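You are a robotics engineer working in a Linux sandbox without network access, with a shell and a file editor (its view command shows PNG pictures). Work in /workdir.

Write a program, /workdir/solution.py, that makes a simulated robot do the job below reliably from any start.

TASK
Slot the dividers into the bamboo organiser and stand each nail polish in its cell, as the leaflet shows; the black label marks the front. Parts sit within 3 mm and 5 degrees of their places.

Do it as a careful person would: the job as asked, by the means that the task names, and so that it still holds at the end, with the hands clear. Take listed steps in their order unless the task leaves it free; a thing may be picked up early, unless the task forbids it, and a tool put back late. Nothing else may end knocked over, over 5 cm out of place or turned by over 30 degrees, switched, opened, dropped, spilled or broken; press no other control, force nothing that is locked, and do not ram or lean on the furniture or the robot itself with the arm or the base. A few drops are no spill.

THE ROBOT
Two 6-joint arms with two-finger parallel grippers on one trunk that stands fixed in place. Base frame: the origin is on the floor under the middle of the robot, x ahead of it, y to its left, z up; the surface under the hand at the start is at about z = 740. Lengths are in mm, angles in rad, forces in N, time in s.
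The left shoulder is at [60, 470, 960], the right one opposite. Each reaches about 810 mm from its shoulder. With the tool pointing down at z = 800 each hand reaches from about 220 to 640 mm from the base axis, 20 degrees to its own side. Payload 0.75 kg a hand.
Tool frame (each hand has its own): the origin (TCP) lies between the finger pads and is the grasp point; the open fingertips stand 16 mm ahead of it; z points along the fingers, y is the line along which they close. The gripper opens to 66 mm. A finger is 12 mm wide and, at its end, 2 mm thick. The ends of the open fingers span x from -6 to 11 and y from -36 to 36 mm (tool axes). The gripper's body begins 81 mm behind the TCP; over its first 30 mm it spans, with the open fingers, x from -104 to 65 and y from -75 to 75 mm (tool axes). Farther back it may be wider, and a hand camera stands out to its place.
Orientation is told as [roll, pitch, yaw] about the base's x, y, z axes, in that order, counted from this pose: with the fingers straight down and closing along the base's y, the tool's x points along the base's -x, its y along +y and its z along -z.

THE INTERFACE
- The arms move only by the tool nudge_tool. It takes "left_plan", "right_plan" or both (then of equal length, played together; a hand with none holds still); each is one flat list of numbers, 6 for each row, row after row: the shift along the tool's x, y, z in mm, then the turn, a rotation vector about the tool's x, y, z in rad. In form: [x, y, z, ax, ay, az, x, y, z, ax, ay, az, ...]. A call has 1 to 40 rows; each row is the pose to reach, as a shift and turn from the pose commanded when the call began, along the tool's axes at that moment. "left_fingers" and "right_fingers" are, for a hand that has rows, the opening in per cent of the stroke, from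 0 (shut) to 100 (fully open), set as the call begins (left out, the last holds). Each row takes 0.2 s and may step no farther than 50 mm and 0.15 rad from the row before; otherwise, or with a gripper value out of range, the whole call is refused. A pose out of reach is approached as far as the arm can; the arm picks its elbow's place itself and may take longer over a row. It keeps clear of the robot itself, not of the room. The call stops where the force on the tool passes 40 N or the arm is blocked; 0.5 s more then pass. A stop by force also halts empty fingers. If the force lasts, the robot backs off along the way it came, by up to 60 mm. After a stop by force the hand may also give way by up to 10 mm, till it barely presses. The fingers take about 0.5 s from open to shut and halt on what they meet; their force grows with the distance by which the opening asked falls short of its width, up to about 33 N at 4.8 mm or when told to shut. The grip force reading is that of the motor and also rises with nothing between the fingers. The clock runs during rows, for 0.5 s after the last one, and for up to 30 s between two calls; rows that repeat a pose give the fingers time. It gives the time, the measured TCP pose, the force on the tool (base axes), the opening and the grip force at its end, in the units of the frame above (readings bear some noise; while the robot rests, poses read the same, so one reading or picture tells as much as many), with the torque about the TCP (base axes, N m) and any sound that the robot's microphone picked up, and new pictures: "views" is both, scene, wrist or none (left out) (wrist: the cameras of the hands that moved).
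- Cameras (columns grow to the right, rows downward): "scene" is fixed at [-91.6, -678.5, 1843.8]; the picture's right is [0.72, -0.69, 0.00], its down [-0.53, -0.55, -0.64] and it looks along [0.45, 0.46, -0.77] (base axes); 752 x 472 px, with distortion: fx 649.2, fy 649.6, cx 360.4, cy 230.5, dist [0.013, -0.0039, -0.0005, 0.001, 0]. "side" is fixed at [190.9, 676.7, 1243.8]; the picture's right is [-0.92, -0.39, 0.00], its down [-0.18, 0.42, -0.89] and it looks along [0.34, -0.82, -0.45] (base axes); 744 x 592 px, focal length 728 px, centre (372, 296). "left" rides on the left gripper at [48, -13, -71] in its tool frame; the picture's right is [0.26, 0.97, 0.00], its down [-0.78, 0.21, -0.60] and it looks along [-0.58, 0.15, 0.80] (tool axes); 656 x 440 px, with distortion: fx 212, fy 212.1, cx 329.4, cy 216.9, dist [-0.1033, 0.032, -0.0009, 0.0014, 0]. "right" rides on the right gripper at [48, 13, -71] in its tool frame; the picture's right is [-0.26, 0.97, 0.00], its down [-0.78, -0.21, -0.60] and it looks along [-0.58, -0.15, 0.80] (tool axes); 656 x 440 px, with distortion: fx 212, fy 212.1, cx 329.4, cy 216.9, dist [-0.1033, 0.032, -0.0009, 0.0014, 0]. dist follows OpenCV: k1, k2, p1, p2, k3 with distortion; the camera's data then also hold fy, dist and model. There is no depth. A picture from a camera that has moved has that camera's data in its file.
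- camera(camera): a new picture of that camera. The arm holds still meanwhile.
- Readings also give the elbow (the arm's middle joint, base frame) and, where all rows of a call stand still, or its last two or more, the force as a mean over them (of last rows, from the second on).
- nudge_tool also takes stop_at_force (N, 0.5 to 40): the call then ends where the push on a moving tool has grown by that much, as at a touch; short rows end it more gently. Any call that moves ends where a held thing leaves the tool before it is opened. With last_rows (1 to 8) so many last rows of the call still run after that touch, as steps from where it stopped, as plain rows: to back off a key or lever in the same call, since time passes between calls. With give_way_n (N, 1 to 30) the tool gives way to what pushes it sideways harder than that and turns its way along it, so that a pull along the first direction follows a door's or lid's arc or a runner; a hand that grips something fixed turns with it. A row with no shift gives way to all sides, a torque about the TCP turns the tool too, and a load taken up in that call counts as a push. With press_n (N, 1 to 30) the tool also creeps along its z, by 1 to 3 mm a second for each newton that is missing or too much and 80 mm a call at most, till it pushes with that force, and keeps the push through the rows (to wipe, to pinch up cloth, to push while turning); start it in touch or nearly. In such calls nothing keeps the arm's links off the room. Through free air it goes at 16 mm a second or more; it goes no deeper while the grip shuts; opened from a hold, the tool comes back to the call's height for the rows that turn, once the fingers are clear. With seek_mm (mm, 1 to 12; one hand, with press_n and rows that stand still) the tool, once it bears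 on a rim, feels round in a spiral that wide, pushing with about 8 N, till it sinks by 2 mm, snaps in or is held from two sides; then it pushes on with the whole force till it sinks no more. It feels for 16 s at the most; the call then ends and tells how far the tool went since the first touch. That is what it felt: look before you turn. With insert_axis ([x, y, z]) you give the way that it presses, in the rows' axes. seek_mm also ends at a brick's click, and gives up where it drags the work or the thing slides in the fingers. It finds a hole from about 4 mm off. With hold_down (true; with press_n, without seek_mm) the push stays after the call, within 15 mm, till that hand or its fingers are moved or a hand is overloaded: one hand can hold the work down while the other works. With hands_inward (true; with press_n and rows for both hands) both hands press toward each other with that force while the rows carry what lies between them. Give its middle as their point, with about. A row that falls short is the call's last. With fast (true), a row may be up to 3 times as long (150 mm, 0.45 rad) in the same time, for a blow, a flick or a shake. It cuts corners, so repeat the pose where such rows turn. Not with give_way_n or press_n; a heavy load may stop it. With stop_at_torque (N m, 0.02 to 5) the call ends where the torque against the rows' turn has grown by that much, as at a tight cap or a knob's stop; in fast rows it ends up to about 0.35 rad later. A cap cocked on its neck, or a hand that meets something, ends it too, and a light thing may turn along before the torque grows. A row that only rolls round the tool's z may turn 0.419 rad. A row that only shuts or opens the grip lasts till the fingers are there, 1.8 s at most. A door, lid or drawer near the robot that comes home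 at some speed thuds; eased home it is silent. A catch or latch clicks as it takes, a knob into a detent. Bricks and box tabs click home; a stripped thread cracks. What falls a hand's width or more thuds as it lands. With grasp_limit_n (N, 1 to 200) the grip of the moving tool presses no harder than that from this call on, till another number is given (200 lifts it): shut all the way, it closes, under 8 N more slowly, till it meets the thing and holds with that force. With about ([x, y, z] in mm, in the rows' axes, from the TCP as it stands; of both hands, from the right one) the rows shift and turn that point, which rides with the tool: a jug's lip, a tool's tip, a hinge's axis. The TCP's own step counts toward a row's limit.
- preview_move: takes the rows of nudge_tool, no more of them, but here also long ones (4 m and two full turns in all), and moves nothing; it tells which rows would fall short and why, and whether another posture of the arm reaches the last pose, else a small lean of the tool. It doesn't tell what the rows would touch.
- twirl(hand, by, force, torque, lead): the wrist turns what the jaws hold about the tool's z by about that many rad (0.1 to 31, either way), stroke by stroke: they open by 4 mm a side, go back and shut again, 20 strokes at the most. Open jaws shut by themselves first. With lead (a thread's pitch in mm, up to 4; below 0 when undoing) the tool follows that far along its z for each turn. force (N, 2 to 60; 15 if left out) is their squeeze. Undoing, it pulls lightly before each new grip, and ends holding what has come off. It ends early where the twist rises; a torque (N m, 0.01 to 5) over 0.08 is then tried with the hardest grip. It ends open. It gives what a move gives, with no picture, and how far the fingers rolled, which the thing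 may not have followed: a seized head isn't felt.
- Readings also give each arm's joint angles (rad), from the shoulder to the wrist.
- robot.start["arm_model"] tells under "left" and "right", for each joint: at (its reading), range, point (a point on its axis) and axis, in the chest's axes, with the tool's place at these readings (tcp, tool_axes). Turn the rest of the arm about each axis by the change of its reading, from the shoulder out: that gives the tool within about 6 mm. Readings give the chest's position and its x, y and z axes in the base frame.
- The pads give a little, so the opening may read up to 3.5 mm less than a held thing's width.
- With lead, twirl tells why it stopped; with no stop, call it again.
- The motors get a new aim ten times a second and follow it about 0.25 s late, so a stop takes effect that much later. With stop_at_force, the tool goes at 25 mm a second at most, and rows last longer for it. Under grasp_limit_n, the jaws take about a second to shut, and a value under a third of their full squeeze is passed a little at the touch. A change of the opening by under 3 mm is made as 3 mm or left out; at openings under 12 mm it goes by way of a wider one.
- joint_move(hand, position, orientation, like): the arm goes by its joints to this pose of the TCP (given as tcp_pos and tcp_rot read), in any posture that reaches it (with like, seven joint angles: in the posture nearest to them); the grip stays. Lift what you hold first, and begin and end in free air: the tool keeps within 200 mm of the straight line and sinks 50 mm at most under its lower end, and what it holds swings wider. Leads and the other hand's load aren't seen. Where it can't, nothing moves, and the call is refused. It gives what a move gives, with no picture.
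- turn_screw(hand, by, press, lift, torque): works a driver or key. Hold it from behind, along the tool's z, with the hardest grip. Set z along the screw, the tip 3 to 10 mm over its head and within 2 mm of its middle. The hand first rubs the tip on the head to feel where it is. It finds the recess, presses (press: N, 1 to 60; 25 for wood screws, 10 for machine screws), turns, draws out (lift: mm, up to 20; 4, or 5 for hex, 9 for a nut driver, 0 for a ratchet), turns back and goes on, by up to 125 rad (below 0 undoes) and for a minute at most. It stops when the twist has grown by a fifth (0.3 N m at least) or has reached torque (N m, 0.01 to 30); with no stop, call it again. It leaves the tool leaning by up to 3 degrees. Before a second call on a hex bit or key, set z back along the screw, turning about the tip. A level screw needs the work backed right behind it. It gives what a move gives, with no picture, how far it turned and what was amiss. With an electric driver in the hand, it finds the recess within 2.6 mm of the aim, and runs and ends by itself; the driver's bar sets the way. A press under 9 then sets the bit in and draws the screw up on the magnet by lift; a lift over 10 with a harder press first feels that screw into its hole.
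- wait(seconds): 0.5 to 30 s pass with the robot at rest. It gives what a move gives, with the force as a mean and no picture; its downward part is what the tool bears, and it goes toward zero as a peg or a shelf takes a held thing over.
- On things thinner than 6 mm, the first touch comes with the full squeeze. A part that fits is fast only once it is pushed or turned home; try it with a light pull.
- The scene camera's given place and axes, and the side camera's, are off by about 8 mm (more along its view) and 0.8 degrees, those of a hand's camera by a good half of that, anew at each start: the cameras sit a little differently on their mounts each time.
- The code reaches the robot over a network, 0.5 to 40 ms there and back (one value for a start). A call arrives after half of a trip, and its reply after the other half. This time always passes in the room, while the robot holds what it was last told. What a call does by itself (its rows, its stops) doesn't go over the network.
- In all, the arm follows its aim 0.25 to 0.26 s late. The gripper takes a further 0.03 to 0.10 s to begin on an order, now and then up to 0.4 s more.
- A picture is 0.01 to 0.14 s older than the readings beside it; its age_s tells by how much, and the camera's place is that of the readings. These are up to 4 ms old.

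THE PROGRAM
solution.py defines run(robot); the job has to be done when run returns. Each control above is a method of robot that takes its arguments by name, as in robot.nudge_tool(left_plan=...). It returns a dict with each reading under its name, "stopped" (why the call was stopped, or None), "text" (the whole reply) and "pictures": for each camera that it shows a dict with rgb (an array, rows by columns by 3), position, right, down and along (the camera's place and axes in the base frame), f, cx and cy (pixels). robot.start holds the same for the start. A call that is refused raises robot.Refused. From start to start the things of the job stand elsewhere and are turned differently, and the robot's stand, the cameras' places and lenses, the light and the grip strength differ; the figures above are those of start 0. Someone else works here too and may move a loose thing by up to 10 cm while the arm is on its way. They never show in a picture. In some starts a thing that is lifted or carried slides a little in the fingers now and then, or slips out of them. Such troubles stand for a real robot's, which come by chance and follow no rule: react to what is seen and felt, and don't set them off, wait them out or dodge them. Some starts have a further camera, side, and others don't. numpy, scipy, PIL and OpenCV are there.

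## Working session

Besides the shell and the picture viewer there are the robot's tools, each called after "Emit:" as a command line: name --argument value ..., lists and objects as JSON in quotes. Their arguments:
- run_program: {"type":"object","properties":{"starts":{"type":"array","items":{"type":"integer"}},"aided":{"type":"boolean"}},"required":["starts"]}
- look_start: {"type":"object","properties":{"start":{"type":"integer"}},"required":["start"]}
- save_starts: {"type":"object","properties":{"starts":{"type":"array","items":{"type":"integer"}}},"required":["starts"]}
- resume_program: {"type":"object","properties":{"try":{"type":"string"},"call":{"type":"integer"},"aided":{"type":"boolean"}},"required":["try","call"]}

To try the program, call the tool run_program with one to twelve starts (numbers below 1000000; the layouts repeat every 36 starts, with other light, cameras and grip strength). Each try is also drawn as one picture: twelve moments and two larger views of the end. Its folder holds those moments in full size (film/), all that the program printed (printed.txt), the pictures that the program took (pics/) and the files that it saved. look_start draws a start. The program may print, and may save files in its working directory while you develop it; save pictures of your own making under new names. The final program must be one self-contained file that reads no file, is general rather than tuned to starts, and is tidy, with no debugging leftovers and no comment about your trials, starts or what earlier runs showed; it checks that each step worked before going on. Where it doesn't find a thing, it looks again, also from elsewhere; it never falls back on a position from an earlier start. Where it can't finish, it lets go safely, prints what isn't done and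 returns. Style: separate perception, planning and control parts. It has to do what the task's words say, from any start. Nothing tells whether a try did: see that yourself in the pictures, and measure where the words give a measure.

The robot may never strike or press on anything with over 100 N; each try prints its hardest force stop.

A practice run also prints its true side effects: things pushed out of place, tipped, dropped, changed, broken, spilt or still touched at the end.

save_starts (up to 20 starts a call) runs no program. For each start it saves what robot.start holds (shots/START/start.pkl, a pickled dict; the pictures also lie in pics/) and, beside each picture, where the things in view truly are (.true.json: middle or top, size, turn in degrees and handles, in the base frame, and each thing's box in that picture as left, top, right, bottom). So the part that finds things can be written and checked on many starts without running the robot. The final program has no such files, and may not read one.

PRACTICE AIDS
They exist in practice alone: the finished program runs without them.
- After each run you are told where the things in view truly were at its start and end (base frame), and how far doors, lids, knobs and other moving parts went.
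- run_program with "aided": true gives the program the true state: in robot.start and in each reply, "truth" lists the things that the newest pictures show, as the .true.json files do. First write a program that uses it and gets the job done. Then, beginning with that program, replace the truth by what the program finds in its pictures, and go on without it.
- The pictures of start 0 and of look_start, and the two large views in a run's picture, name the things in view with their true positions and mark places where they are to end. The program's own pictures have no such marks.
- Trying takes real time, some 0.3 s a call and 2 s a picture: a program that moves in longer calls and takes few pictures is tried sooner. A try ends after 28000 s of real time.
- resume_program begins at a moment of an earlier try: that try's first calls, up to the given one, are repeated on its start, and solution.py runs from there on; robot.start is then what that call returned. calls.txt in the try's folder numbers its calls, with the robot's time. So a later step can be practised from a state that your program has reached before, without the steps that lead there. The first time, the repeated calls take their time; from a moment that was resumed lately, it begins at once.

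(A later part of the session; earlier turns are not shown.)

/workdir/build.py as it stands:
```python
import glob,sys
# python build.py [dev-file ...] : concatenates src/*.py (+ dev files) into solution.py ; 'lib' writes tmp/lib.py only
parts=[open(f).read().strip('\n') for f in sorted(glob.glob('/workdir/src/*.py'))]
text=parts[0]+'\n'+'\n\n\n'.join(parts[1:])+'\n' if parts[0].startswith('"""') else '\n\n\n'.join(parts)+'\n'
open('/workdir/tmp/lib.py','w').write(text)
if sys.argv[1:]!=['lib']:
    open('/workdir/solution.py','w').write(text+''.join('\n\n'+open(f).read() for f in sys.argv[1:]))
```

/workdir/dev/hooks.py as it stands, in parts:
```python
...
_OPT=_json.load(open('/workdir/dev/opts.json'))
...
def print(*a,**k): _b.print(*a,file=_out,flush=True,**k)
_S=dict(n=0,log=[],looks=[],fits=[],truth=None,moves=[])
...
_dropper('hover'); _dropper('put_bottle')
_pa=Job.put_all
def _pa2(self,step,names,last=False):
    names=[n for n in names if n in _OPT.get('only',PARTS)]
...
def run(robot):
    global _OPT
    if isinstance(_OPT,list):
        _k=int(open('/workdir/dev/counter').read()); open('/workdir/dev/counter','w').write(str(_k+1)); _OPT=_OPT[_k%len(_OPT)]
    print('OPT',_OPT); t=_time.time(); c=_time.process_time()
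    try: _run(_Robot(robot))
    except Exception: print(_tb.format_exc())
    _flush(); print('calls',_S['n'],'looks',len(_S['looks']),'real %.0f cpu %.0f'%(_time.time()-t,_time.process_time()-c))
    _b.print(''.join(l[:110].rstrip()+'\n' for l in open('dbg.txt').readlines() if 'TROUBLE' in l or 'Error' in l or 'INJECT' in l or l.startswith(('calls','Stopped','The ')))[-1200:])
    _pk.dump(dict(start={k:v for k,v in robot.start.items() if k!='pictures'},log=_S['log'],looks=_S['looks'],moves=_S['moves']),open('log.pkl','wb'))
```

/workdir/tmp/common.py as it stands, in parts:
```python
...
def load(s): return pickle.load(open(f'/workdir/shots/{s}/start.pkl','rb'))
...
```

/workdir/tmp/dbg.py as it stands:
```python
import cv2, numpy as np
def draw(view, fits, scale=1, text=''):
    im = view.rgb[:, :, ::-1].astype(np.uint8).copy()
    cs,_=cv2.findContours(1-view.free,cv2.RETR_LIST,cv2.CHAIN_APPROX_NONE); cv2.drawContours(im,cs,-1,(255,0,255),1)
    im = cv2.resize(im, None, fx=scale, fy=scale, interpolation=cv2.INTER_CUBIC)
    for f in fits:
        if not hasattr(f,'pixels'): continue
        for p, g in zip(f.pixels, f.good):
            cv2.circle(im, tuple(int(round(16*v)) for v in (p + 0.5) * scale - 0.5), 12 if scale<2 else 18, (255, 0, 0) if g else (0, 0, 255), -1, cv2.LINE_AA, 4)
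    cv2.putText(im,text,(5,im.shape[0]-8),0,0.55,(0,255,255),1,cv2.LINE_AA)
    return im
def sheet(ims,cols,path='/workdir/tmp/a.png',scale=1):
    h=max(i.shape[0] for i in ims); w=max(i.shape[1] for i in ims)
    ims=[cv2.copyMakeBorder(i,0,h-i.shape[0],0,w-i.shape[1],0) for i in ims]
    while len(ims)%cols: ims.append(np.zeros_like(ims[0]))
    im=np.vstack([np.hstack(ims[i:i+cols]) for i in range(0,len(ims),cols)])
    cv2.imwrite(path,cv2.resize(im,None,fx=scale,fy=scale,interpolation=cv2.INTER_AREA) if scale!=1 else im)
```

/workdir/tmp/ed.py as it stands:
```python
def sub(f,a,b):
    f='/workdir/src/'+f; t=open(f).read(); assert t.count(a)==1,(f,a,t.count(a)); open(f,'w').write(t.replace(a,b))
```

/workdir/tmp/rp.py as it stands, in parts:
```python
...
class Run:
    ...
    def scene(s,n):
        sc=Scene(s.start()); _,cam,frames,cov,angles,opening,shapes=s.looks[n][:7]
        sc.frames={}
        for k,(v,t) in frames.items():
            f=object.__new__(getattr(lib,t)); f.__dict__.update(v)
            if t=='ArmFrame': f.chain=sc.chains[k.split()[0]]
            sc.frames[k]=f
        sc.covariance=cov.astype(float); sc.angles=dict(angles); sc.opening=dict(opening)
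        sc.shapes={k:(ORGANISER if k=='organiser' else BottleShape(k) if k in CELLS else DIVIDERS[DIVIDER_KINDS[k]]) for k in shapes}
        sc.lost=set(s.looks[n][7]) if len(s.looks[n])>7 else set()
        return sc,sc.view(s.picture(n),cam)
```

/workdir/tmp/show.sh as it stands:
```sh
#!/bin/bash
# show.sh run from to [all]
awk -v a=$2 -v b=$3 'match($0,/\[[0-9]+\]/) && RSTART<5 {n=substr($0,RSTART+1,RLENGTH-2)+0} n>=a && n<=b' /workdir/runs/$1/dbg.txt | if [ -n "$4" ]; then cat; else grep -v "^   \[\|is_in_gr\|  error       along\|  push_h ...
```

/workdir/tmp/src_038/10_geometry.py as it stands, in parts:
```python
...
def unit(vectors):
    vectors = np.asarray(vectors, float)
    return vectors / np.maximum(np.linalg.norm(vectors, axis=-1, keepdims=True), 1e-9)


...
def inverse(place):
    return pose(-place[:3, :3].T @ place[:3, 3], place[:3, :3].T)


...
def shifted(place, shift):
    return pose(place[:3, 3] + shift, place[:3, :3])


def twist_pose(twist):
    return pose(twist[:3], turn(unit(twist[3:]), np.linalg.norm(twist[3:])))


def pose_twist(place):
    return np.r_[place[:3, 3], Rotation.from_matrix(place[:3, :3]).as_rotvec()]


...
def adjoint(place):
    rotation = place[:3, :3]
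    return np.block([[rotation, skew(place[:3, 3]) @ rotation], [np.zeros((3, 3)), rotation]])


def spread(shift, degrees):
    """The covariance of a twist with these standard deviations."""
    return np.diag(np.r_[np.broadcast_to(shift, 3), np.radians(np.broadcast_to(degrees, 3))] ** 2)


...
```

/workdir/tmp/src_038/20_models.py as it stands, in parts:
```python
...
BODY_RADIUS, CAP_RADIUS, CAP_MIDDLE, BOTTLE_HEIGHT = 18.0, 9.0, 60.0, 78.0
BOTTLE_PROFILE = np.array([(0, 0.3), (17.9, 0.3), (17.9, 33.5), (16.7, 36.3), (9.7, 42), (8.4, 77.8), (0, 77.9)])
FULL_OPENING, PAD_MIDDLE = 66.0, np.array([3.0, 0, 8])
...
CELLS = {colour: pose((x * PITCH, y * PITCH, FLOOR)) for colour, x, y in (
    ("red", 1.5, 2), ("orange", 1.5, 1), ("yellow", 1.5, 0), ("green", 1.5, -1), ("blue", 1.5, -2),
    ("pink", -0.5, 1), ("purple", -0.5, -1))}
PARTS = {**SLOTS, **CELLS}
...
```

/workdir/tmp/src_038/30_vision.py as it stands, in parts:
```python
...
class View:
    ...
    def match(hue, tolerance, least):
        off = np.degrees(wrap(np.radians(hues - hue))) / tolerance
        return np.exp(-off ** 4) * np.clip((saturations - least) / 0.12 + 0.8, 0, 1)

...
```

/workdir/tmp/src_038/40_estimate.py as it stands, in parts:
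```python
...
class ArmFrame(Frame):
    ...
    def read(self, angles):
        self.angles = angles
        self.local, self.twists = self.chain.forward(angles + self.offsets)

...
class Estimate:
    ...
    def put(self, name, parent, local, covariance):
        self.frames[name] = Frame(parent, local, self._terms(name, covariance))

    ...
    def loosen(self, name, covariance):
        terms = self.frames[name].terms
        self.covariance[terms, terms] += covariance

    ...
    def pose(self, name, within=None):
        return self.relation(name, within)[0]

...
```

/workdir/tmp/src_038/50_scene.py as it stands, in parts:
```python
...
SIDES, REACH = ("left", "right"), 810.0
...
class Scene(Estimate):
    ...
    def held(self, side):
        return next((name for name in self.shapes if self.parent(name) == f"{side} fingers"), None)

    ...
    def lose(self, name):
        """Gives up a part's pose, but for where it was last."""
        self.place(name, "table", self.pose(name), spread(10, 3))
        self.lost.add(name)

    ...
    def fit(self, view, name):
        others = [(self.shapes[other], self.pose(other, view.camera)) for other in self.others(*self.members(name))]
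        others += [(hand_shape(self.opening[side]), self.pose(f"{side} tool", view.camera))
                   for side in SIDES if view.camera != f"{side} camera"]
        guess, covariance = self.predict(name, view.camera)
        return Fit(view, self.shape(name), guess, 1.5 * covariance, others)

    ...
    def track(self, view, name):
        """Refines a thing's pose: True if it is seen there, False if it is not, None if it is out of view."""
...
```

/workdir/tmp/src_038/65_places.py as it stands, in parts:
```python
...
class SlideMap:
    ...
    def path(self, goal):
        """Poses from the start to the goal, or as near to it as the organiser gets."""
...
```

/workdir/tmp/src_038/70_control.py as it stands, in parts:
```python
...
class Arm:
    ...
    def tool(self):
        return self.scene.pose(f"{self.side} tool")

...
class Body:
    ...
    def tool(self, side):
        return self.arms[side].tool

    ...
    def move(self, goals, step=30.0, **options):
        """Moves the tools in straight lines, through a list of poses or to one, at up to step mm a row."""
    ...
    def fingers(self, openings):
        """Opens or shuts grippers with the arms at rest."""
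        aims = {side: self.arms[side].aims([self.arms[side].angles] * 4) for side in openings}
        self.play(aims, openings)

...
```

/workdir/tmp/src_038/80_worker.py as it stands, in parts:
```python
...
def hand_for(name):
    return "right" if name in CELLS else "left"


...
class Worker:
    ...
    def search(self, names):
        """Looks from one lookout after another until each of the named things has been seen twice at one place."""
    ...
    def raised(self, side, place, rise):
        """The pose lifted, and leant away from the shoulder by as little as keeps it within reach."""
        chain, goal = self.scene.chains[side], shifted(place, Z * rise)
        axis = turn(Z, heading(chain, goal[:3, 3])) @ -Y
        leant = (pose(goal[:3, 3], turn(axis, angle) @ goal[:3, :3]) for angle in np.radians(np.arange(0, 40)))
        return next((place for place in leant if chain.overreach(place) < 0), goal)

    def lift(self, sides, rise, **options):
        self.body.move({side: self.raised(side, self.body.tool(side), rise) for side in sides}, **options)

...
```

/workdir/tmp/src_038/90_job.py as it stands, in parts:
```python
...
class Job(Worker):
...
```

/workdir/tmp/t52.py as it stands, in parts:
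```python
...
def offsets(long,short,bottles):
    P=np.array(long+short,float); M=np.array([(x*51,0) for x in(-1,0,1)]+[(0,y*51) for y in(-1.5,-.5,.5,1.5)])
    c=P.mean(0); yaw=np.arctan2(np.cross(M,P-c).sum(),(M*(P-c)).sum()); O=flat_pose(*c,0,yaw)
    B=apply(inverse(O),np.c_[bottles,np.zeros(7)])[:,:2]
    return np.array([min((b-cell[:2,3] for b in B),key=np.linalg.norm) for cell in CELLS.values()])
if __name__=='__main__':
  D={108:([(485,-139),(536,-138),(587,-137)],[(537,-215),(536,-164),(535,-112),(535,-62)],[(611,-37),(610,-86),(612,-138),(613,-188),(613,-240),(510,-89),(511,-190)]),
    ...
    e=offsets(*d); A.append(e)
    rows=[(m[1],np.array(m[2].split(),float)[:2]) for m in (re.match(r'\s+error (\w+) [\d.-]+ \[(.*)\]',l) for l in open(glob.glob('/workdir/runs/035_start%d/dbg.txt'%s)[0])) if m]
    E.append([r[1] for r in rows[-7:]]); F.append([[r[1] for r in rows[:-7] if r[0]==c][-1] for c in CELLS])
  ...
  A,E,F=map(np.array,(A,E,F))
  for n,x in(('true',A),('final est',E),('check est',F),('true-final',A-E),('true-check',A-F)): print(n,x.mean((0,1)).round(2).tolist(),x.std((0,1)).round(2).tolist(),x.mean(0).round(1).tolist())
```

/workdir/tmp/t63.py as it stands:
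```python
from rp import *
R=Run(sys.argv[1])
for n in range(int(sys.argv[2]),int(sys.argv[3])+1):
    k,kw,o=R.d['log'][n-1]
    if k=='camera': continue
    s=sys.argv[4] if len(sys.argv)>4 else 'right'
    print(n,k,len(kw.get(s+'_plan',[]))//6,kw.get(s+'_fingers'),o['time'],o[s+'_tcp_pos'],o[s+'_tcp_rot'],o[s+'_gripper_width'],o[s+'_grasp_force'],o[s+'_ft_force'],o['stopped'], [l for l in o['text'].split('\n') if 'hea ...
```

```bash
cd /workdir/tmp && cat > t64.py <<'EOF'
import warnings; warnings.simplefilter('ignore')
from t52 import *
D={160:"537,-36 588,-35 639,-35 589,-112 588,-61 588,-10 588,41 663,65 663,16 663,-34 663,-86 664,-136 561,15 561,-86",
161:"484,-92 536,-91 587,-91 537,-168 536,-116 535,-66 535,-15 612,11 611,-40 612,-91 613,-141 613,-192 510,-41 510,-142",
162:"485,8 537,8 587,9 537,-68 536,-17 536,34 536,85 612,110 613,58 613,8 612,-43 612,-93 511,60 511,-43",
163:"485,-39 536,-39 587,-38 537,-115 537,-64 536,-13 535,38 611,64 612,13 611,-38 612,-90 612,-141 509,13 511,-89",
164:"484,10 535,10 587,11 537,-66 536,-15 535,36 535,87 610,112 610,62 612,11 612,-41 612,-91 510,62 511,-40",
165:"485,-38 536,-38 587,-38 536,-114 535,-63 535,-12 535,39 612,62 612,13 612,-39 612,-89 611,-140 510,12 509,-88",
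170:"484,-139 536,-138 587,-138 537,-215 536,-164 535,-112 534,-62 610,-36 610,-87 611,-138 613,-189 613,-239 508,-88 510,-190",
172:"535,7 586,7 637,8 587,-69 586,-18 586,33 585,83 662,111 662,58 663,8 662,-44 664,-94 561,57 561,-44",
175:"487,-143 538,-142 589,-142 539,-219 538,-168 537,-117 537,-65 612,-40 613,-90 615,-141 615,-192 615,-244 512,-92 513,-192",
179:"484,61 535,62 586,62 536,-15 535,36 535,87 534,138 611,163 610,112 611,61 611,10 610,-41 509,112 508,10",
180:"486,-140 537,-140 588,-139 537,-216 537,-165 537,-114 537,-63 613,-38 612,-88 615,-139 613,-189 614,-242 512,-88 512,-191",
181:"534,-89 584,-89 636,-88 586,-166 585,-114 585,-63 583,-13 659,13 661,-38 661,-89 661,-140 662,-190 557,-38 559,-139"}
def report(D,run=None):
  A=[];E=[];F=[]
  for s,d in D.items():
    p=[tuple(map(float,q.split(','))) for q in d.split()]; e=offsets(p[:3],p[3:7],p[7:]); A.append(e); print(s,np.linalg.norm(e,axis=1))
    if run:
      rows=[(m[1],np.array(m[2].split(),float)[:2]) for m in (re.match(r'\s+error (\w+) [\d.-]+ \[(.*)\]',l) for l in open(glob.glob('/workdir/runs/%s_start%d/dbg.txt'%(run,s))[0])) if m]
      E.append([r[1] for r in rows[-7:]]); F.append([[r[1] for r in rows[:-7] if r[0]==c][-1] for c in CELLS])
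  A,E,F=map(np.array,(A,E,F))
  for n,x in(('true',A),('final est',E),('check est',F),('true-final',A-E),('true-check',A-F)) if run else [('true',A)]: print(n,x.mean((0,1)).round(2).tolist(),x.std((0,1)).round(2).tolist(),x.mean(0).round(1).tolist())
if __name__=='__main__': report(D,'039')
EOF
python t64.py; cd ..; tmp/show.sh 039_start172 325 375 | cut -c1-150; tmp/show.sh 039_start180 315 360 | cut -c1-150;  tmp/show.sh 039_start165 295 325 | cut -c1-150
```

```text
160 [2.3 1.3 1.9 2.  1.6 1.3 2.1]
161 [1.3 0.9 0.7 0.4 0.6 0.6 1. ]
162 [1.  2.  1.  1.5 1.5 0.9 0.3]
163 [0.5 0.4 1.7 1.9 2.4 1.3 0.9]
164 [1.6 1.5 0.4 1.6 1.4 1.1 0.9]
165 [2.6 0.6 1.6 0.7 1.6 1.2 1.5]
170 [1.  1.6 1.5 1.  0.8 1.3 1. ]
172 [1.1 1.1 0.5 1.6 0.4 1.5 0.1]
175 [1.3 0.8 0.7 0.3 0.9 0.5 1.6]
179 [1.6 1.7 1.5 1.8 3.  0.3 2.1]
180 [0.7 1.4 1.5 1.5 0.7 0.9 0.5]
181 [1.5 1.4 1.3 1.7 0.8 1.5 1.6]
true [-0.49, -0.4] [0.83, 0.86] [[-0.1, -1.0], [-0.5, -0.7], [-0.2, -0.5], [-0.8, -0.6], [-1.0, -0.4], [-0.1, -0.0], [-0.7, 0.5]]
final est [-0.18, -0.35] [0.67, 0.7] [[-0.3, -0.5], [-0.3, -0.6], [0.2, -0.3], [-0.3, -0.6], [-0.2, -0.8], [0.1, 0.2], [-0.5, 0.1]]
check est [-0.04, -0.16] [0.68, 0.62] [[-0.0, -0.2], [-0.2, -0.4], [0.2, -0.4], [-0.1, -0.3], [-0.4, -0.3], [0.3, 0.2], [-0.0, 0.3]]
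true-final [-0.31, -0.04] [0.53, 0.54] [[0.1, -0.5], [-0.3, -0.1], [-0.4, -0.3], [-0.4, 0.0], [-0.8, 0.5], [-0.2, -0.2], [-0.2, 0.3]]
true-check [-0.45, -0.23] [0.48, 0.58] [[-0.1, -0.8], [-0.4, -0.3], [-0.4, -0.2], [-0.6, -0.3], [-0.6, -0.1], [-0.3, -0.2], [-0.6, 0.2]]
[327] t=598 put_bottle green
      error green 1.8 [-1.8  0.1  0. ]
[341] TROUBLE the green bottle is not in the middle of its cell
      error green 1.8 [-1.8  0.1  0. ]
      error green 1.7 [-1.7  0.1  0.1]
[343] t=617 take green
      grip green [397. -80. 747.] z-axis [-0. -0.  1.] x-axis [ 0.98 -0.18  0.  ] open 44 width 18 crowd 0 held [ 0.  0. 69.] tilt 20
[350] t=629 put_bottle green
[351] TROUBLE the green bottle slipped out of the fingers
[354] t=634 seek green
      error green 3.2 [-1.   3.   0.3]
      error green 3.2 [-1.   3.1  0.3]
[362] t=648 take green
      grip green [398. -78. 747.] z-axis [ 0. -0.  1.] x-axis [ 1.  0. -0.] open 44 width 18 crowd 0 held [ 0.  0. 69.] tilt 20
[369] t=662 put_bottle green
[320] t=604 put_bottle orange
[321] TROUBLE the orange bottle slipped out of the fingers
[324] t=609 seek orange
[330] t=623 take orange
      grip orange [ 528. -361.  746.] z-axis [-0.  0.  1.] x-axis [1. 0. 0.] open 44 width 18 crowd 0 held [ 0.  0. 69.] tilt 20
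[337] t=637 put_bottle orange
      error orange 0.5 [-0.4 -0.3 -0. ]
[351] t=659 take yellow
      grip yellow [ 461. -436.  745.] z-axis [0. 0. 1.] x-axis [ 1.  0. -0.] open 44 width 18 crowd 0 held [ 0.  0. 69.] tilt 20
[358] t=674 put_bottle yellow
[299] t=558 put_bottle orange
[300] TROUBLE the orange bottle slipped out of the fingers
[303] t=563 seek orange
[309] t=576 take orange
      grip orange [ 527. -258.  746.] z-axis [-0. -0.  1.] x-axis [ 1. -0.  0.] open 44 width 18 crowd 0 held [ 0.  0. 69.] tilt 20
[316] t=590 put_bottle orange
```

```bash
cd /workdir && head -c 900 shots/3/pics/*right.true.json 2>/dev/null || ls shots/3 shots/3/pics; echo; grep "error \(red\|orange\|yellow\|green\|blue\|pink\|purple\)" runs/039_start179/dbg.txt | tail -16; tail -22 runs/039_start179/dbg.txt | head -8 | cut -c1-170; ls runs/039_start179/d4[12]*.jpg
```

```text
{"time_s": 0.0, "things": [{"name": "long divider", "centre": [562.0, 332.0, 765.0], "size": [257.0, 5.0, 40.0], "yaw": -1.0, "tilt": 0, "foot_top_z": [745.0, 785.0]}, {"name": "long divider", "centre": [561.0, 266.0, 765.0], "size": [257.0, 5.0, 40.0], "yaw": -1.0, "tilt": 0, "foot_top_z": [745.0, 785.0]}, {"name": "long divider", "centre": [560.0, 200.0, 765.0], "size": [257.0, 5.0, 40.0], "yaw": -1.0, "tilt": 0, "foot_top_z": [745.0, 785.0]}, {"name": "short divider", "centre": [562.0, 365.0, 765.0], "size": [206.0, 5.0, 40.0], "yaw": -1.0, "tilt": 0, "foot_top_z": [745.0, 785.0]}, {"name": "short divider", "centre": [561.0, 299.0, 765.0], "size": [206.0, 5.0, 40.0], "yaw": -1.0, "tilt": 0, "foot_top_z": [745.0, 785.0]}, {"name": "short divider", "centre": [560.0, 233.0, 765.0], "size": [206.0, 5.0, 40.0], "yaw": -1.0, "tilt": 0, "foot_top_z": [745.0, 785.0]}, {"name": "short divider"
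      error red 0.3 [0.3 0.1 0.1]
      error orange 0.7 [-0.6 -0.5  0. ]
      error yellow 0.7 [ 0.  -0.7 -0. ]
      error green 0.5 [ 0.5 -0.1 -0. ]
      error blue 0.9 [-0.7 -0.4  0. ]
      error pink 0.3 [0.2 0.1 0.1]
      error purple 1.0 [-0.8  0.5 -0.1]
      error red 0.3 [-0.  -0.3  0.1]
      error orange 1.1 [-0.9 -0.7  0.1]
      error yellow 0.6 [-0.1 -0.6  0. ]
      error green 0.5 [ 0.1 -0.5 -0. ]
      error blue 1.2 [-0.9 -0.8  0.1]
      error pink 0.3 [-0.1  0.2  0.1]
      error purple 1.3 [-1.3  0.1  0. ]
   [408] right: orgr 0.93/1591 s-1.0 pure 0.82/91 s-1.0 
      error purple 1.0 [-0.8  0.5 -0.1]
[408] t=710 slide
   [410] left : orgr 0.96/1315 s-1.0 
   [411] right: orgr 0.94/1304 s-1.0 
   [413] left : orgr 0.95/990 s-1.0 
   [414] right: orgr 0.87/923 s-1.0 
   [421] left : orgr 0.94/1343 s-1.0 
runs/039_start179/d410.jpg
runs/039_start179/d411.jpg
runs/039_start179/d413.jpg
runs/039_start179/d414.jpg
runs/039_start179/d421.jpg
runs/039_start179/d422.jpg
runs/039_start179/d426.jpg
runs/039_start179/d428.jpg
```

```bash
cd /workdir/tmp && cat > t65.py <<'EOF'
# per-view bias of bottle measurements (check views and final inspection) against rounded truth
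import warnings; warnings.simplefilter('ignore')
from rp import *
import re
from t64 import D,offsets
out=[]
for s,d in D.items():
    p=[tuple(map(float,q.split(','))) for q in d.split()]; T=dict(zip(CELLS,offsets(p[:3],p[3:7],p[7:])))
    R=Run('039_start%d'%s); lines=open(R.dir+'/dbg.txt').read().split('\n')
    last={}; ns=[]
    iend=max(i for i,l in enumerate(lines) if ' slide' in l)
    for i,l in enumerate(lines):
        m=re.match(r'\s+\[(\d+)\] (left|right)',l)
        if m: ns.append(int(m[1]))
        m=re.match(r'\s+error (\w+) [\d.-]+ \[',l)
        if m and i<iend and m[1] in CELLS: last[m[1]]=ns[-2:]
    jobs=[(c,n,k) for c,v in last.items() for k,n in zip(('L','R'),v)]+[(c,n,'I%d'%k) for c in CELLS for k,n in enumerate(ns[-3:])]
    cache={}
    for c,n,k in jobs:
        if n not in cache:
            sc,v=R.scene(n); sc.loosen('organiser',spread(2,1)); sc.track(v,'organiser'); cache={n:(sc,v)}
        sc,v=cache[n]
        sc.put(c,'organiser',shifted(CELLS[c],(*T[c],0)),spread((2,2,0.01),(0.01,0.01,0)))
        f=sc.fit(v,c)
        if f.share>0.55 and f.in_view>=15:
            O=sc.pose('organiser',v.camera); P=inverse(O)@f.pose
            # information about a twist of the bottle in its own frame, relative to the true place
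            A=f.matrix@adjoint(O@shifted(CELLS[c],(*T[c],0))); b=f.target+f.matrix@pose_twist(f.pose@inverse(O@shifted(CELLS[c],(*T[c],0))))
            out.append((s,c,k,A,b,unit(inverse(O)[:3,3]-P[:3,3]-Z*60),f.count))
pickle.dump(out,open('t65.pkl','wb'))
EOF
python t65.py; cat > t66.py <<'EOF'
import pickle,numpy as np
np.set_printoptions(precision=2,suppress=True,linewidth=200)
out=pickle.load(open('t65.pkl','rb'))
for k in ('L','R','I0','I1','I2'):
    o=[r for r in out if r[2]==k]
    e=np.array([np.linalg.lstsq(r[3][:,:2],r[4],rcond=None)[0] for r in o]); eye=np.array([r[5] for r in o])
    u=eye[:,:2]/np.linalg.norm(eye[:,:2],axis=1)[:,None]; loc=np.c_[(e*u).sum(1),u[:,0]*e[:,1]-u[:,1]*e[:,0]]
    sd=np.mean([np.sqrt(np.diag(np.linalg.inv(r[3][:,:2].T@r[3][:,:2]))) for r in o],0)
    print(k,len(o),'est-true',e.mean(0),e.std(0),'toward eye/left',loc.mean(0),loc.std(0),'eye',eye.mean(0),'formal',sd,'count',np.mean([r[6] for r in o]).round())
for ks in (('L','R'),('I0','I1','I2'),('L','R','I0','I1','I2')):
  for dims in (2,3):
    E=[]
    for s,c in {(r[0],r[1]) for r in out}:
        o=[r for r in out if r[:2]==(s,c) and r[2] in ks]
        if len(o)>1: E.append(np.linalg.lstsq(np.vstack([r[3][:,:dims] for r in o]),np.concatenate([r[4] for r in o]),rcond=None)[0])
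    print(ks,len(E),np.mean(E,0),np.std(E,0))
EOF
python t66.py
```

```text
L 84 est-true [ 0.31 -0.39] [0.47 0.79] toward eye/left [-0.34 -0.35] [0.8  0.47] eye [0.07 0.83 0.49] formal [0.59 1.45] count 26.0
R 84 est-true [0.24 0.16] [0.47 0.56] toward eye/left [-0.33  0.01] [0.51 0.5 ] eye [-0.36 -0.27  0.88] formal [0.19 0.17] count 71.0
I0 84 est-true [ 0.41 -0.13] [0.45 0.49] toward eye/left [-0.46  0.14] [0.42 0.47] eye [-0.73 -0.07  0.64] formal [0.98 0.54] count 29.0
I1 75 est-true [0.03 0.4 ] [0.44 0.49] toward eye/left [-0.37 -0.21] [0.47 0.44] eye [-0.36 -0.59  0.69] formal [0.65 0.85] count 28.0
I2 84 est-true [ 0.34 -0.01] [0.48 0.49] toward eye/left [-0.37  0.14] [0.45 0.47] eye [-0.56 -0.3   0.73] formal [0.81 0.61] count 28.0
('L', 'R') 84 [0.26 0.16] [0.45 0.55]
('L', 'R') 84 [0.17 0.08 0.26] [0.45 0.52 0.26]
('I0', 'I1', 'I2') 84 [ 0.15 -0.01] [0.46 0.46]
('I0', 'I1', 'I2') 84 [-0.17 -0.21  0.53] [0.68 0.44 0.48]
('L', 'R', 'I0', 'I1', 'I2') 84 [0.22 0.12] [0.43 0.53]
('L', 'R', 'I0', 'I1', 'I2') 84 [0.08 0.02 0.37] [0.43 0.51 0.2 ]
```

```bash
cd /workdir && cat runs/03[579]*/dbg.txt | grep "error divider" | awk '{print $4}' | sort -n | awk '{a[NR]=$1} END{print NR, a[1], a[int(NR*.05)], a[int(NR*.5)], a[int(NR*.95)], a[int(NR*.99)], a[NR-3], a[NR-2], a[NR-1], a[NR]}'; cat runs/03[579]*/dbg.txt | grep TROUBLE | sed 's/.*TROUBLE//; s/[0-9]//g; s/the [a-z]* bottle/bottle/' | sort | uniq -c | sort -rn; tmp/show.sh 039_start162 60 100 all | cut -c1-150 | head -50
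```

```text
392 -0.6 -0.2 0.4 1.2 1.8 1.9 1.9 2.0 2.2
     14  bottle is not in the middle of its cell
      9  bottle is out of reach
      6  bottle slipped out of the fingers
      4  long divider  does not find its second groove
      3  long divider  cannot be brought to its place as it is held
      2  short divider  slipped out of the fingers
      2  long divider  is not seen in the fingers
      2  bottle is not to be found
      1  long divider  does not go all the way down
      1  bottle is not where it was
[61] t=113 hover divider 4
   [64] right: orgr 0.78/410 s-1.0 orgr 0.36/425 s-1.0 orgr 0.78/407 s-1.0 orgr 0.78/409 s-1.0 orgr 0.78/407 s-1.0 
   [65] left : orgr 0.87/587 s-1.0 
   [64] right: div4 0.73/176 s-1.0 
   [65] left : div4 1.00/129 s-1.0 
      hover       along 5.9 side [2.8 2.1] up [24.2 40.4] F [1.7, -2.3, 4.9]
   [70] right: orgr 0.78/431 s-1.0 orgr 0.29/465 s-1.0 orgr 0.33/380 s-1.0 orgr 0.62/396 s-1.0 orgr 0.48/457 s-1.0 
   [71] left : orgr 0.78/575 s-1.0 orgr 0.39/444 s-1.0 orgr 0.48/475 s-1.0 orgr 0.73/608 s-1.0 orgr 0.78/578 s-1.0 
   [70] right: div4 0.78/174 s-1.0 
   [71] left : div4 1.00/130 s-1.0 
      enter_near_groove along 3.9 side [-1.8 -1.4] up [-9.1  9.3] F [7.2, -16.6, -4.7]
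      enter_far_groove along 3.9 side [-1.8 -1.4] up [-9.1  9.3] F [7.2, -16.6, -4.7]
      enter_far_groove along 3.0 side [-2.5 -2.6] up [-8.   7.9] F [-2.8, -1.6, 3.3]
   [74] right: orgr 0.78/442 s-1.0 orgr 0.30/464 s-1.0 orgr 0.77/438 s-1.0 orgr 0.59/405 s-1.0 orgr 0.47/466 s-1.0 
   [75] left : orgr 0.80/573 s-1.0 
   [74] right: div4 0.75/166 s-1.0 
   [75] left : div4 0.98/127 s-1.0 
      enter_far_groove along 3.7 side [-1.2 -0.1] up [-11.4   0.2] F [-7.8, 10.2, 3.0]
      enter_far_groove along 3.7 side [-1.2 -0.1] up [-11.4   0.2] F [-7.8, 10.2, 3.0]
   [77] right: orgr 0.75/447 s-1.0 orgr 0.31/460 s-1.0 orgr 0.75/448 s-1.0 orgr 0.58/418 s-1.0 orgr 0.48/473 s-1.0 
   [78] left : orgr 0.76/579 s-1.0 orgr 0.39/438 s-1.0 orgr 0.47/478 s-1.0 orgr 0.69/623 s-1.0 orgr 0.76/577 s-1.0 
   [77] right: div4 0.75/168 s-1.0 
   [78] left : div4 0.97/127 s-1.0 
      enter_far_groove along 4.4 side [-0.9 -2.1] up [-14.1   0.7] F [-8.8, 10.2, 4.5]
      enter_far_groove along 4.4 side [-0.9 -2.1] up [-14.1   0.7] F [-8.8, 10.2, 4.5]
   [80] right: orgr 0.78/440 s-1.0 orgr 0.30/457 s-1.0 orgr 0.78/440 s-1.0 orgr 0.60/412 s-1.0 orgr 0.50/467 s-1.0 
   [81] left : orgr 0.76/580 s-1.0 orgr 0.35/434 s-1.0 orgr 0.47/484 s-1.0 orgr 0.66/636 s-1.0 orgr 0.77/580 s-1.0 
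   [80] right: div4 0.78/165 s-1.0 
   [81] left : div4 0.98/128 s-1.0 
      enter_far_groove along 5.0 side [-1.  -1.2] up [-19.2   0.5] F [-7.6, 8.5, 5.9]
[81] TROUBLE long divider 4 does not find its second groove
[82] t=164 hover divider 4
   [85] right: orgr 0.79/394 s-1.0 orgr 0.36/440 s-1.0 orgr 0.79/394 s-1.0 orgr 0.79/394 s-1.0 orgr 0.44/425 s-1.0 
   [86] left : orgr 0.82/588 s-1.0 
   [85] right: div4 0.71/178 s-1.0 
   [86] left : div4 0.99/128 s-1.0 
      hover       along 3.8 side [0.5 2.4] up [23.9 40.6] F [2.1, -3.9, 4.3]
   [91] right: orgr 0.82/432 s-1.0 
   [92] left : orgr 0.74/586 s-1.0 orgr 0.24/480 s-1.0 orgr 0.44/509 s-1.0 orgr 0.60/648 s-1.0 orgr 0.74/587 s-1.0 
   [91] right: div4 0.79/173 s-1.0 
   [92] left : div4 0.99/126 s-1.0 
      enter_near_groove along 0.1 side [ 1.5 -0. ] up [-9.5  7.5] F [11.5, -20.3, -4.0]
      enter_far_groove along 0.1 side [ 1.5 -0. ] up [-9.5  7.5] F [11.5, -20.3, -4.0]
      enter_far_groove along 0.1 side [ 0.5 -2.9] up [-9.6  4.8] F [-8.5, 13.8, 0.9]
   [95] right: orgr 0.80/450 s-1.0 orgr 0.31/465 s-1.0 orgr 0.79/453 s-1.0 orgr 0.61/418 s-1.0 orgr 0.50/469 s-1.0 
   [96] left : orgr 0.74/596 s-1.0 orgr 0.26/432 s-1.0 orgr 0.44/497 s-1.0 orgr 0.59/646 s-1.0 orgr 0.74/596 s-1.0 
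   [95] right: div4 0.74/160 s-1.0 
   [96] left : div4 0.98/128 s-1.0 
      enter_far_groove along -0.4 side [ 0.4 -0.1] up [-10.8  -8.9] F [-5.3, 8.9, 0.6]
[96] t=188 push_home divider 4
```

```bash
cd /workdir && grep "TROUBLE" runs/03[579]*/dbg.txt | grep "cannot be\|not seen\|all the way\|not where" | cut -c1-150; python - <<'EOF'
import sys; sys.path.insert(0,'/workdir/tmp')
from ed import sub
sub('20_models.py','(17.9, 33.5), (16.7, 36.3), (9.7, 42), (8.4, 77.8), (0, 77.9)]','(17.9, 33.9), (16.7, 36.7), (9.7, 42.4), (8.4, 78.2), (0, 78.3)]')
EOF
python build.py lib; cd tmp; python t65.py; python t66.py
```

```text
runs/035_start110/dbg.txt:[100] TROUBLE long divider 6 cannot be brought to its place as it is held
runs/035_start110/dbg.txt:[112] TROUBLE long divider 6 is not seen in the fingers
runs/035_start110/dbg.txt:[120] TROUBLE long divider 6 cannot be brought to its place as it is held
runs/035_start110/dbg.txt:[132] TROUBLE long divider 6 is not seen in the fingers
runs/035_start110/dbg.txt:[140] TROUBLE long divider 6 cannot be brought to its place as it is held
runs/037_start114/dbg.txt:[382] TROUBLE the green bottle is not where it was
runs/037_start117/dbg.txt:[74] TROUBLE long divider 2 does not go all the way down
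L 84 est-true [0.36 0.17] [0.51 0.78] toward eye/left [ 0.24 -0.35] [0.78 0.48] eye [0.07 0.83 0.49] formal [0.59 1.47] count 26.0
R 84 est-true [0.08 0.03] [0.47 0.54] toward eye/left [-0.11  0.01] [0.51 0.5 ] eye [-0.36 -0.27  0.89] formal [0.19 0.17] count 71.0
I0 84 est-true [-0.07 -0.19] [0.45 0.42] toward eye/left [0.04 0.16] [0.42 0.48] eye [-0.73 -0.07  0.64] formal [0.98 0.54] count 29.0
I1 75 est-true [-0.18  0.05] [0.42 0.47] toward eye/left [ 0.04 -0.21] [0.45 0.43] eye [-0.36 -0.58  0.69] formal [0.65 0.85] count 28.0
I2 84 est-true [ 0.03 -0.18] [0.47 0.44] toward eye/left [-0.    0.14] [0.46 0.48] eye [-0.56 -0.3   0.73] formal [0.81 0.61] count 28.0
('L', 'R') 84 [0.12 0.04] [0.45 0.54]
('L', 'R') 84 [ 0.12  0.03 -0.  ] [0.46 0.52 0.25]
('I0', 'I1', 'I2') 84 [-0.12 -0.16] [0.43 0.41]
('I0', 'I1', 'I2') 84 [-0.19 -0.22  0.18] [0.64 0.45 0.44]
('L', 'R', 'I0', 'I1', 'I2') 84 [0.06 0.01] [0.43 0.51]
('L', 'R', 'I0', 'I1', 'I2') 84 [ 0.04 -0.01  0.07] [0.43 0.51 0.19]
```

```bash
cd /workdir && tmp/show.sh 037_start114 355 400 all | cut -c1-170 | head -50; tmp/show.sh 037_start117 40 80 | cut -c1-150
```

```text
   [355] right: orgr 0.95/1162 s-1.0 yelw 0.78/95 s-1.0 
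      error yellow 0.7 [0.6 0.3 0.1]
[355] t=643 take green
      grip green [ 657. -267.  743.] z-axis [-0. -0.  1.] x-axis [ 1. -0.  0.] open 44 width 18 crowd 0 held [ 0.  0. 69.] tilt 20
   [357] right: gren 0.68/110 s-1.0 pure 0.00/0 s-1.0 
   [359] right: gren 0.70/134 s-1.0 pure 0.95/19 s-1.0 
[362] t=655 put_bottle green
   [364] left : orgr 0.93/752 s-1.0 
   [367] left : orgr 0.94/718 s-1.0 
   [368] right: orgr 0.88/1149 s-1.0 
   [367] left : gren 0.88/34 s-1.0 
   [368] right: gren 0.90/90 s-1.0 
   [375] left : orgr 0.90/754 s-1.0 gren 0.86/29 s-1.0 
   [376] right: orgr 0.92/1096 s-1.0 gren 0.90/86 s-1.0 
      error green 2.1 [-2.1  0.5  0. ]
[376] TROUBLE the green bottle is not in the middle of its cell
      error green 2.1 [-2.1  0.5  0. ]
   [377] left : orgr 0.92/749 s-1.0 gren 0.87/30 s-1.0 
   [378] right: orgr 0.90/1090 s-1.0 gren 0.81/86 s-1.0 
      error green 2.1 [-2.   0.5  0. ]
[378] t=674 take green
      grip green [392. -80. 745.] z-axis [0. 0. 1.] x-axis [ 0.98 -0.17 -0.  ] open 44 width 18 crowd 0 held [ 0.  0. 69.] tilt 20
   [380] right: orgr 0.93/1407 s-1.0 gren 0.71/91 s-1.0 orae 0.00/0 s-1.0 yelw 0.78/50 s-1.0 
   [382] right: orgr 0.87/1307 s-1.0 gren 0.55/102 s-1.0 
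[382] TROUBLE the green bottle is not where it was
[383] t=683 seek green
   [385] right: orgr 0.91/1150 s-1.0 rack 0.00/0 s-1.0 gren 0.84/38 s-1.0 gren 0.82/39 s-1.0 gren 0.77/39 s-1.0 gren 0.00/50 s-1.0 gren 0.81/37 s-1.0 gren 0.86/37 s- 
   [387] right: orgr 0.91/1111 s-1.0 rack 0.00/0 s-1.0 gren 0.83/41 s-1.0 
   [389] right: orgr 0.91/1208 s-1.0 rack 0.00/0 s-1.0 gren 0.92/37 s-1.0 
      error green 1.8 [-1.7  0.1  0.7]
   [390] left : orgr 0.00/0 s-1.0 gren 0.00/0 s-1.0 
   [391] right: orgr 0.85/1202 s-1.0 gren 0.78/37 s-1.0 
      error green 1.8 [-1.6  0.   0.7]
[391] t=697 take green
      grip green [393. -80. 745.] z-axis [ 0. -0.  1.] x-axis [ 1.  0. -0.] open 44 width 18 crowd 0 held [ 0.  0. 69.] tilt 20
   [393] right: orgr 0.92/1407 s-1.0 gren 0.71/94 s-1.0 orae 0.00/0 s-1.0 yelw 0.78/55 s-1.0 
   [395] right: orgr 0.88/1308 s-1.0 gren 0.72/102 s-1.0 orae 0.00/0 s-1.0 yelw 0.73/37 s-1.0 
[398] t=712 put_bottle green
   [400] left : orgr 0.92/762 s-1.0 
[45] t=68 take divider 2
      grip divider 2 [549. 113. 785.] z-axis [-0.  0.  1.] x-axis [ 1.   -0.03  0.  ] open 19 width 5 crowd 5 held [  5.  -0. -15.] tilt 15
[53] t=84 hover divider 2
      hover       along 2.2 side [-0.9 -0.2] up [21.1 38.5] F [3.2, -3.0, 4.2]
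      enter_near_groove along -0.3 side [ 0.  -1.5] up [-10.3   7.6] F [12.9, -19.4, -4.9]
      enter_far_groove along -0.3 side [ 0.  -1.5] up [-10.3   7.6] F [12.9, -19.4, -4.9]
      enter_far_groove along 1.2 side [0.4 0.6] up [-7.4  9.8] F [-11.2, 17.8, 0.8]
      enter_far_groove along -0.5 side [-0.1  0.5] up [-7.  -2.6] F [-8.1, 12.0, 1.2]
[67] t=110 push_home divider 2
[74] TROUBLE long divider 2 does not go all the way down
[75] t=126 take divider 2
      grip divider 2 [386. -42. 804.] z-axis [-0.08  0.14  0.99] x-axis [ 0.49 -0.86  0.16] open 19 width 5 crowd 0 held [  5.  -0. -15.] tilt 15
```

```bash
cd /workdir && python - <<'EOF'
import re,glob,numpy as np
acc=[];rej=[]
for f in glob.glob('runs/03[5789]*/dbg.txt'):
    L=[l for l in open(f).read().split('\n') if not l.startswith('   [')]
    for i,l in enumerate(L):
        if 'push_home divider' in l and l.startswith('[') and 'enter_far' in L[i-1]:
            m=re.search(r'up \[(.*?)\]',L[i-1]); acc.append((max(map(float,m[1].split())),f[5:18],l[-9:], any('TROUBLE' in x for x in L[i+1:i+14] if 'all the way' in x)))
acc.sort(reverse=True); print(len(acc)); print(*acc[:14],sep='\n'); print(np.percentile([a[0] for a in acc],[5,25,50,75,95]))
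EOF
```

```text
204
(-2.6, '037_start117/', 'divider 2', True)
(-2.7, '039_start172/', 'divider 7', False)
(-3.0, '037_start134/', 'divider 7', False)
(-3.3, '035_start110/', 'divider 3', False)
(-3.5, '037_start134/', 'divider 2', False)
(-3.5, '037_start117/', 'divider 4', False)
(-3.6, '039_start170/', 'divider 6', False)
(-3.6, '039_start170/', 'divider 5', False)
(-3.6, '037_start146/', 'divider 4', False)
(-3.6, '037_start143/', 'divider 5', False)
(-3.9, '039_start160/', 'divider 1', False)
(-4.0, '039_start164/', 'divider 7', False)
(-4.0, '037_start136/', 'divider 3', False)
(-4.0, '035_start113/', 'divider 3', False)
[-9.585 -7.325 -6.5   -5.475 -3.915]
```

```bash
cd /workdir && grep -h "left the tool" runs/0[1-3]*/dbg.txt | sed 's/; the comm.*one//' | cut -c1-130 | tail -22; for r in "039_start165 299 300" "039_start172 241 242" "039_start172 350 351" "039_start180 320 321"; do (cd tmp; python t63.py $r | cut -c1-130); done
```

```text
[78] !! nudge_tool stopped in row 6 (left hand): the held thing left the tool']
[268] TROUBLE stopped in row 4 (left hand): the held thing left the tool
[256] !! nudge_tool stopped in row 8 (right hand): the held thing left the tool']
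299 nudge_tool 4 0.0 557.6 [524.4, -257.8, 809.1] [-0.063, -0.319, 0.958] 17.4 26.7 [-1.8, -0.8, 5.9] None []
300 nudge_tool 24 None 559.7 [526.4, -259.4, 898.3] [-0.073, -0.316, 0.948] 0.0 20.9 [4.4, 1.7, 3.1] stopped in row 5 (right hand)
241 nudge_tool 4 0.0 465.4 [641.2, -287.7, 814.0] [0.002, -0.452, 1.018] 17.3 33.3 [-12.5, -2.3, 3.4] None []
242 nudge_tool 29 None 467.6 [639.8, -288.0, 894.2] [0.012, -0.444, 1.014] 0.0 25.3 [10.7, 1.8, 2.4] stopped in row 6 (right hand)
350 nudge_tool 4 0.0 628.7 [399.1, -75.5, 818.1] [0.008, -0.372, 0.838] 17.3 32.6 [-0.7, -0.8, 7.1] None []
351 nudge_tool 7 None 631.2 [402.8, -74.5, 914.1] [0.014, -0.368, 0.834] 0.0 24.3 [0.5, 0.9, 0.3] stopped in row 7 (right hand): t
320 nudge_tool 4 0.0 604.5 [524.7, -360.2, 811.8] [-0.028, -0.332, 0.902] 17.3 28.3 [-4.4, 0.3, 4.4] None []
321 nudge_tool 30 None 606.6 [525.4, -360.7, 897.1] [-0.045, -0.342, 0.904] 0.0 22.7 [2.5, 1.3, 2.0] stopped in row 5 (right hand)
```

```bash
cd /workdir && python - <<'EOF'
t=open('dev/hooks.py').read()
t=t.replace("_pa=Job.put_all\n",'''_tk=Job.take
_rng=np.random.default_rng(int(_time.time()*1000)%100000); _slipped=set()
def _tk2(self,name):
    _tk(self,name); sl=_OPT.get('slip'); side=hand_for(name)
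    if sl and name not in _slipped:
        _slipped.add(name); h=_rng.uniform(sl[0],sl[1]); T=self.raised(side,self.body.tool(side),h)
        T=T@twist_pose(np.r_[_rng.normal(0,sl[2],2),0,_rng.normal(0,0.012*sl[2],3)])
        self.body.move({side:T},step=15,free=False); print('[%d] INJECTED DROP %s h=%.0f'%(_S['n'],name,h))
        self.body.fingers({side:self.scene.opening[side]+9}); self.lift([side],25); self.body.fingers({side:0})
Job.take=_tk2
_at=Job.attempt
def _at2(self,step,*a,**k):
    try: return _at(self,step,*a,**k)
    except Trouble:
        if 'slip' not in _OPT or not a or not isinstance(a[0],str): raise
        print('[%d] GAVE UP Error'%_S['n'],a[0]); _OPT['only']=[n for n in _OPT.get('only',PARTS) if n!=a[0]]
        for s in SIDES:
            if self.scene.held(s): self.body.fingers({s:66}); self.scene.lose(self.scene.held(s))
Job.attempt=_at2
_ins=Job.inspect
Job.inspect=lambda self,names:_ins(self,[n for n in names if n in _OPT.get('only',PARTS)])
_pa=Job.put_all
''')
t=t.replace("if 'TROUBLE' in l or 'Error' in l or 'INJECT' in l or l.startswith","if ('TROUBLE' in l or 'INJECT' in l) and 'slip' not in _OPT or 'Error' in l or l.startswith")
open('dev/hooks.py','w').write(t)
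EOF
cat > dev/opts.json <<'EOF'
{"slip":[30,65,2.0],"only":["divider 1","divider 2","divider 3","divider 4","divider 5","divider 6","divider 7"]}
EOF
python build.py dev/hooks.py
```

```text
(no output)
```

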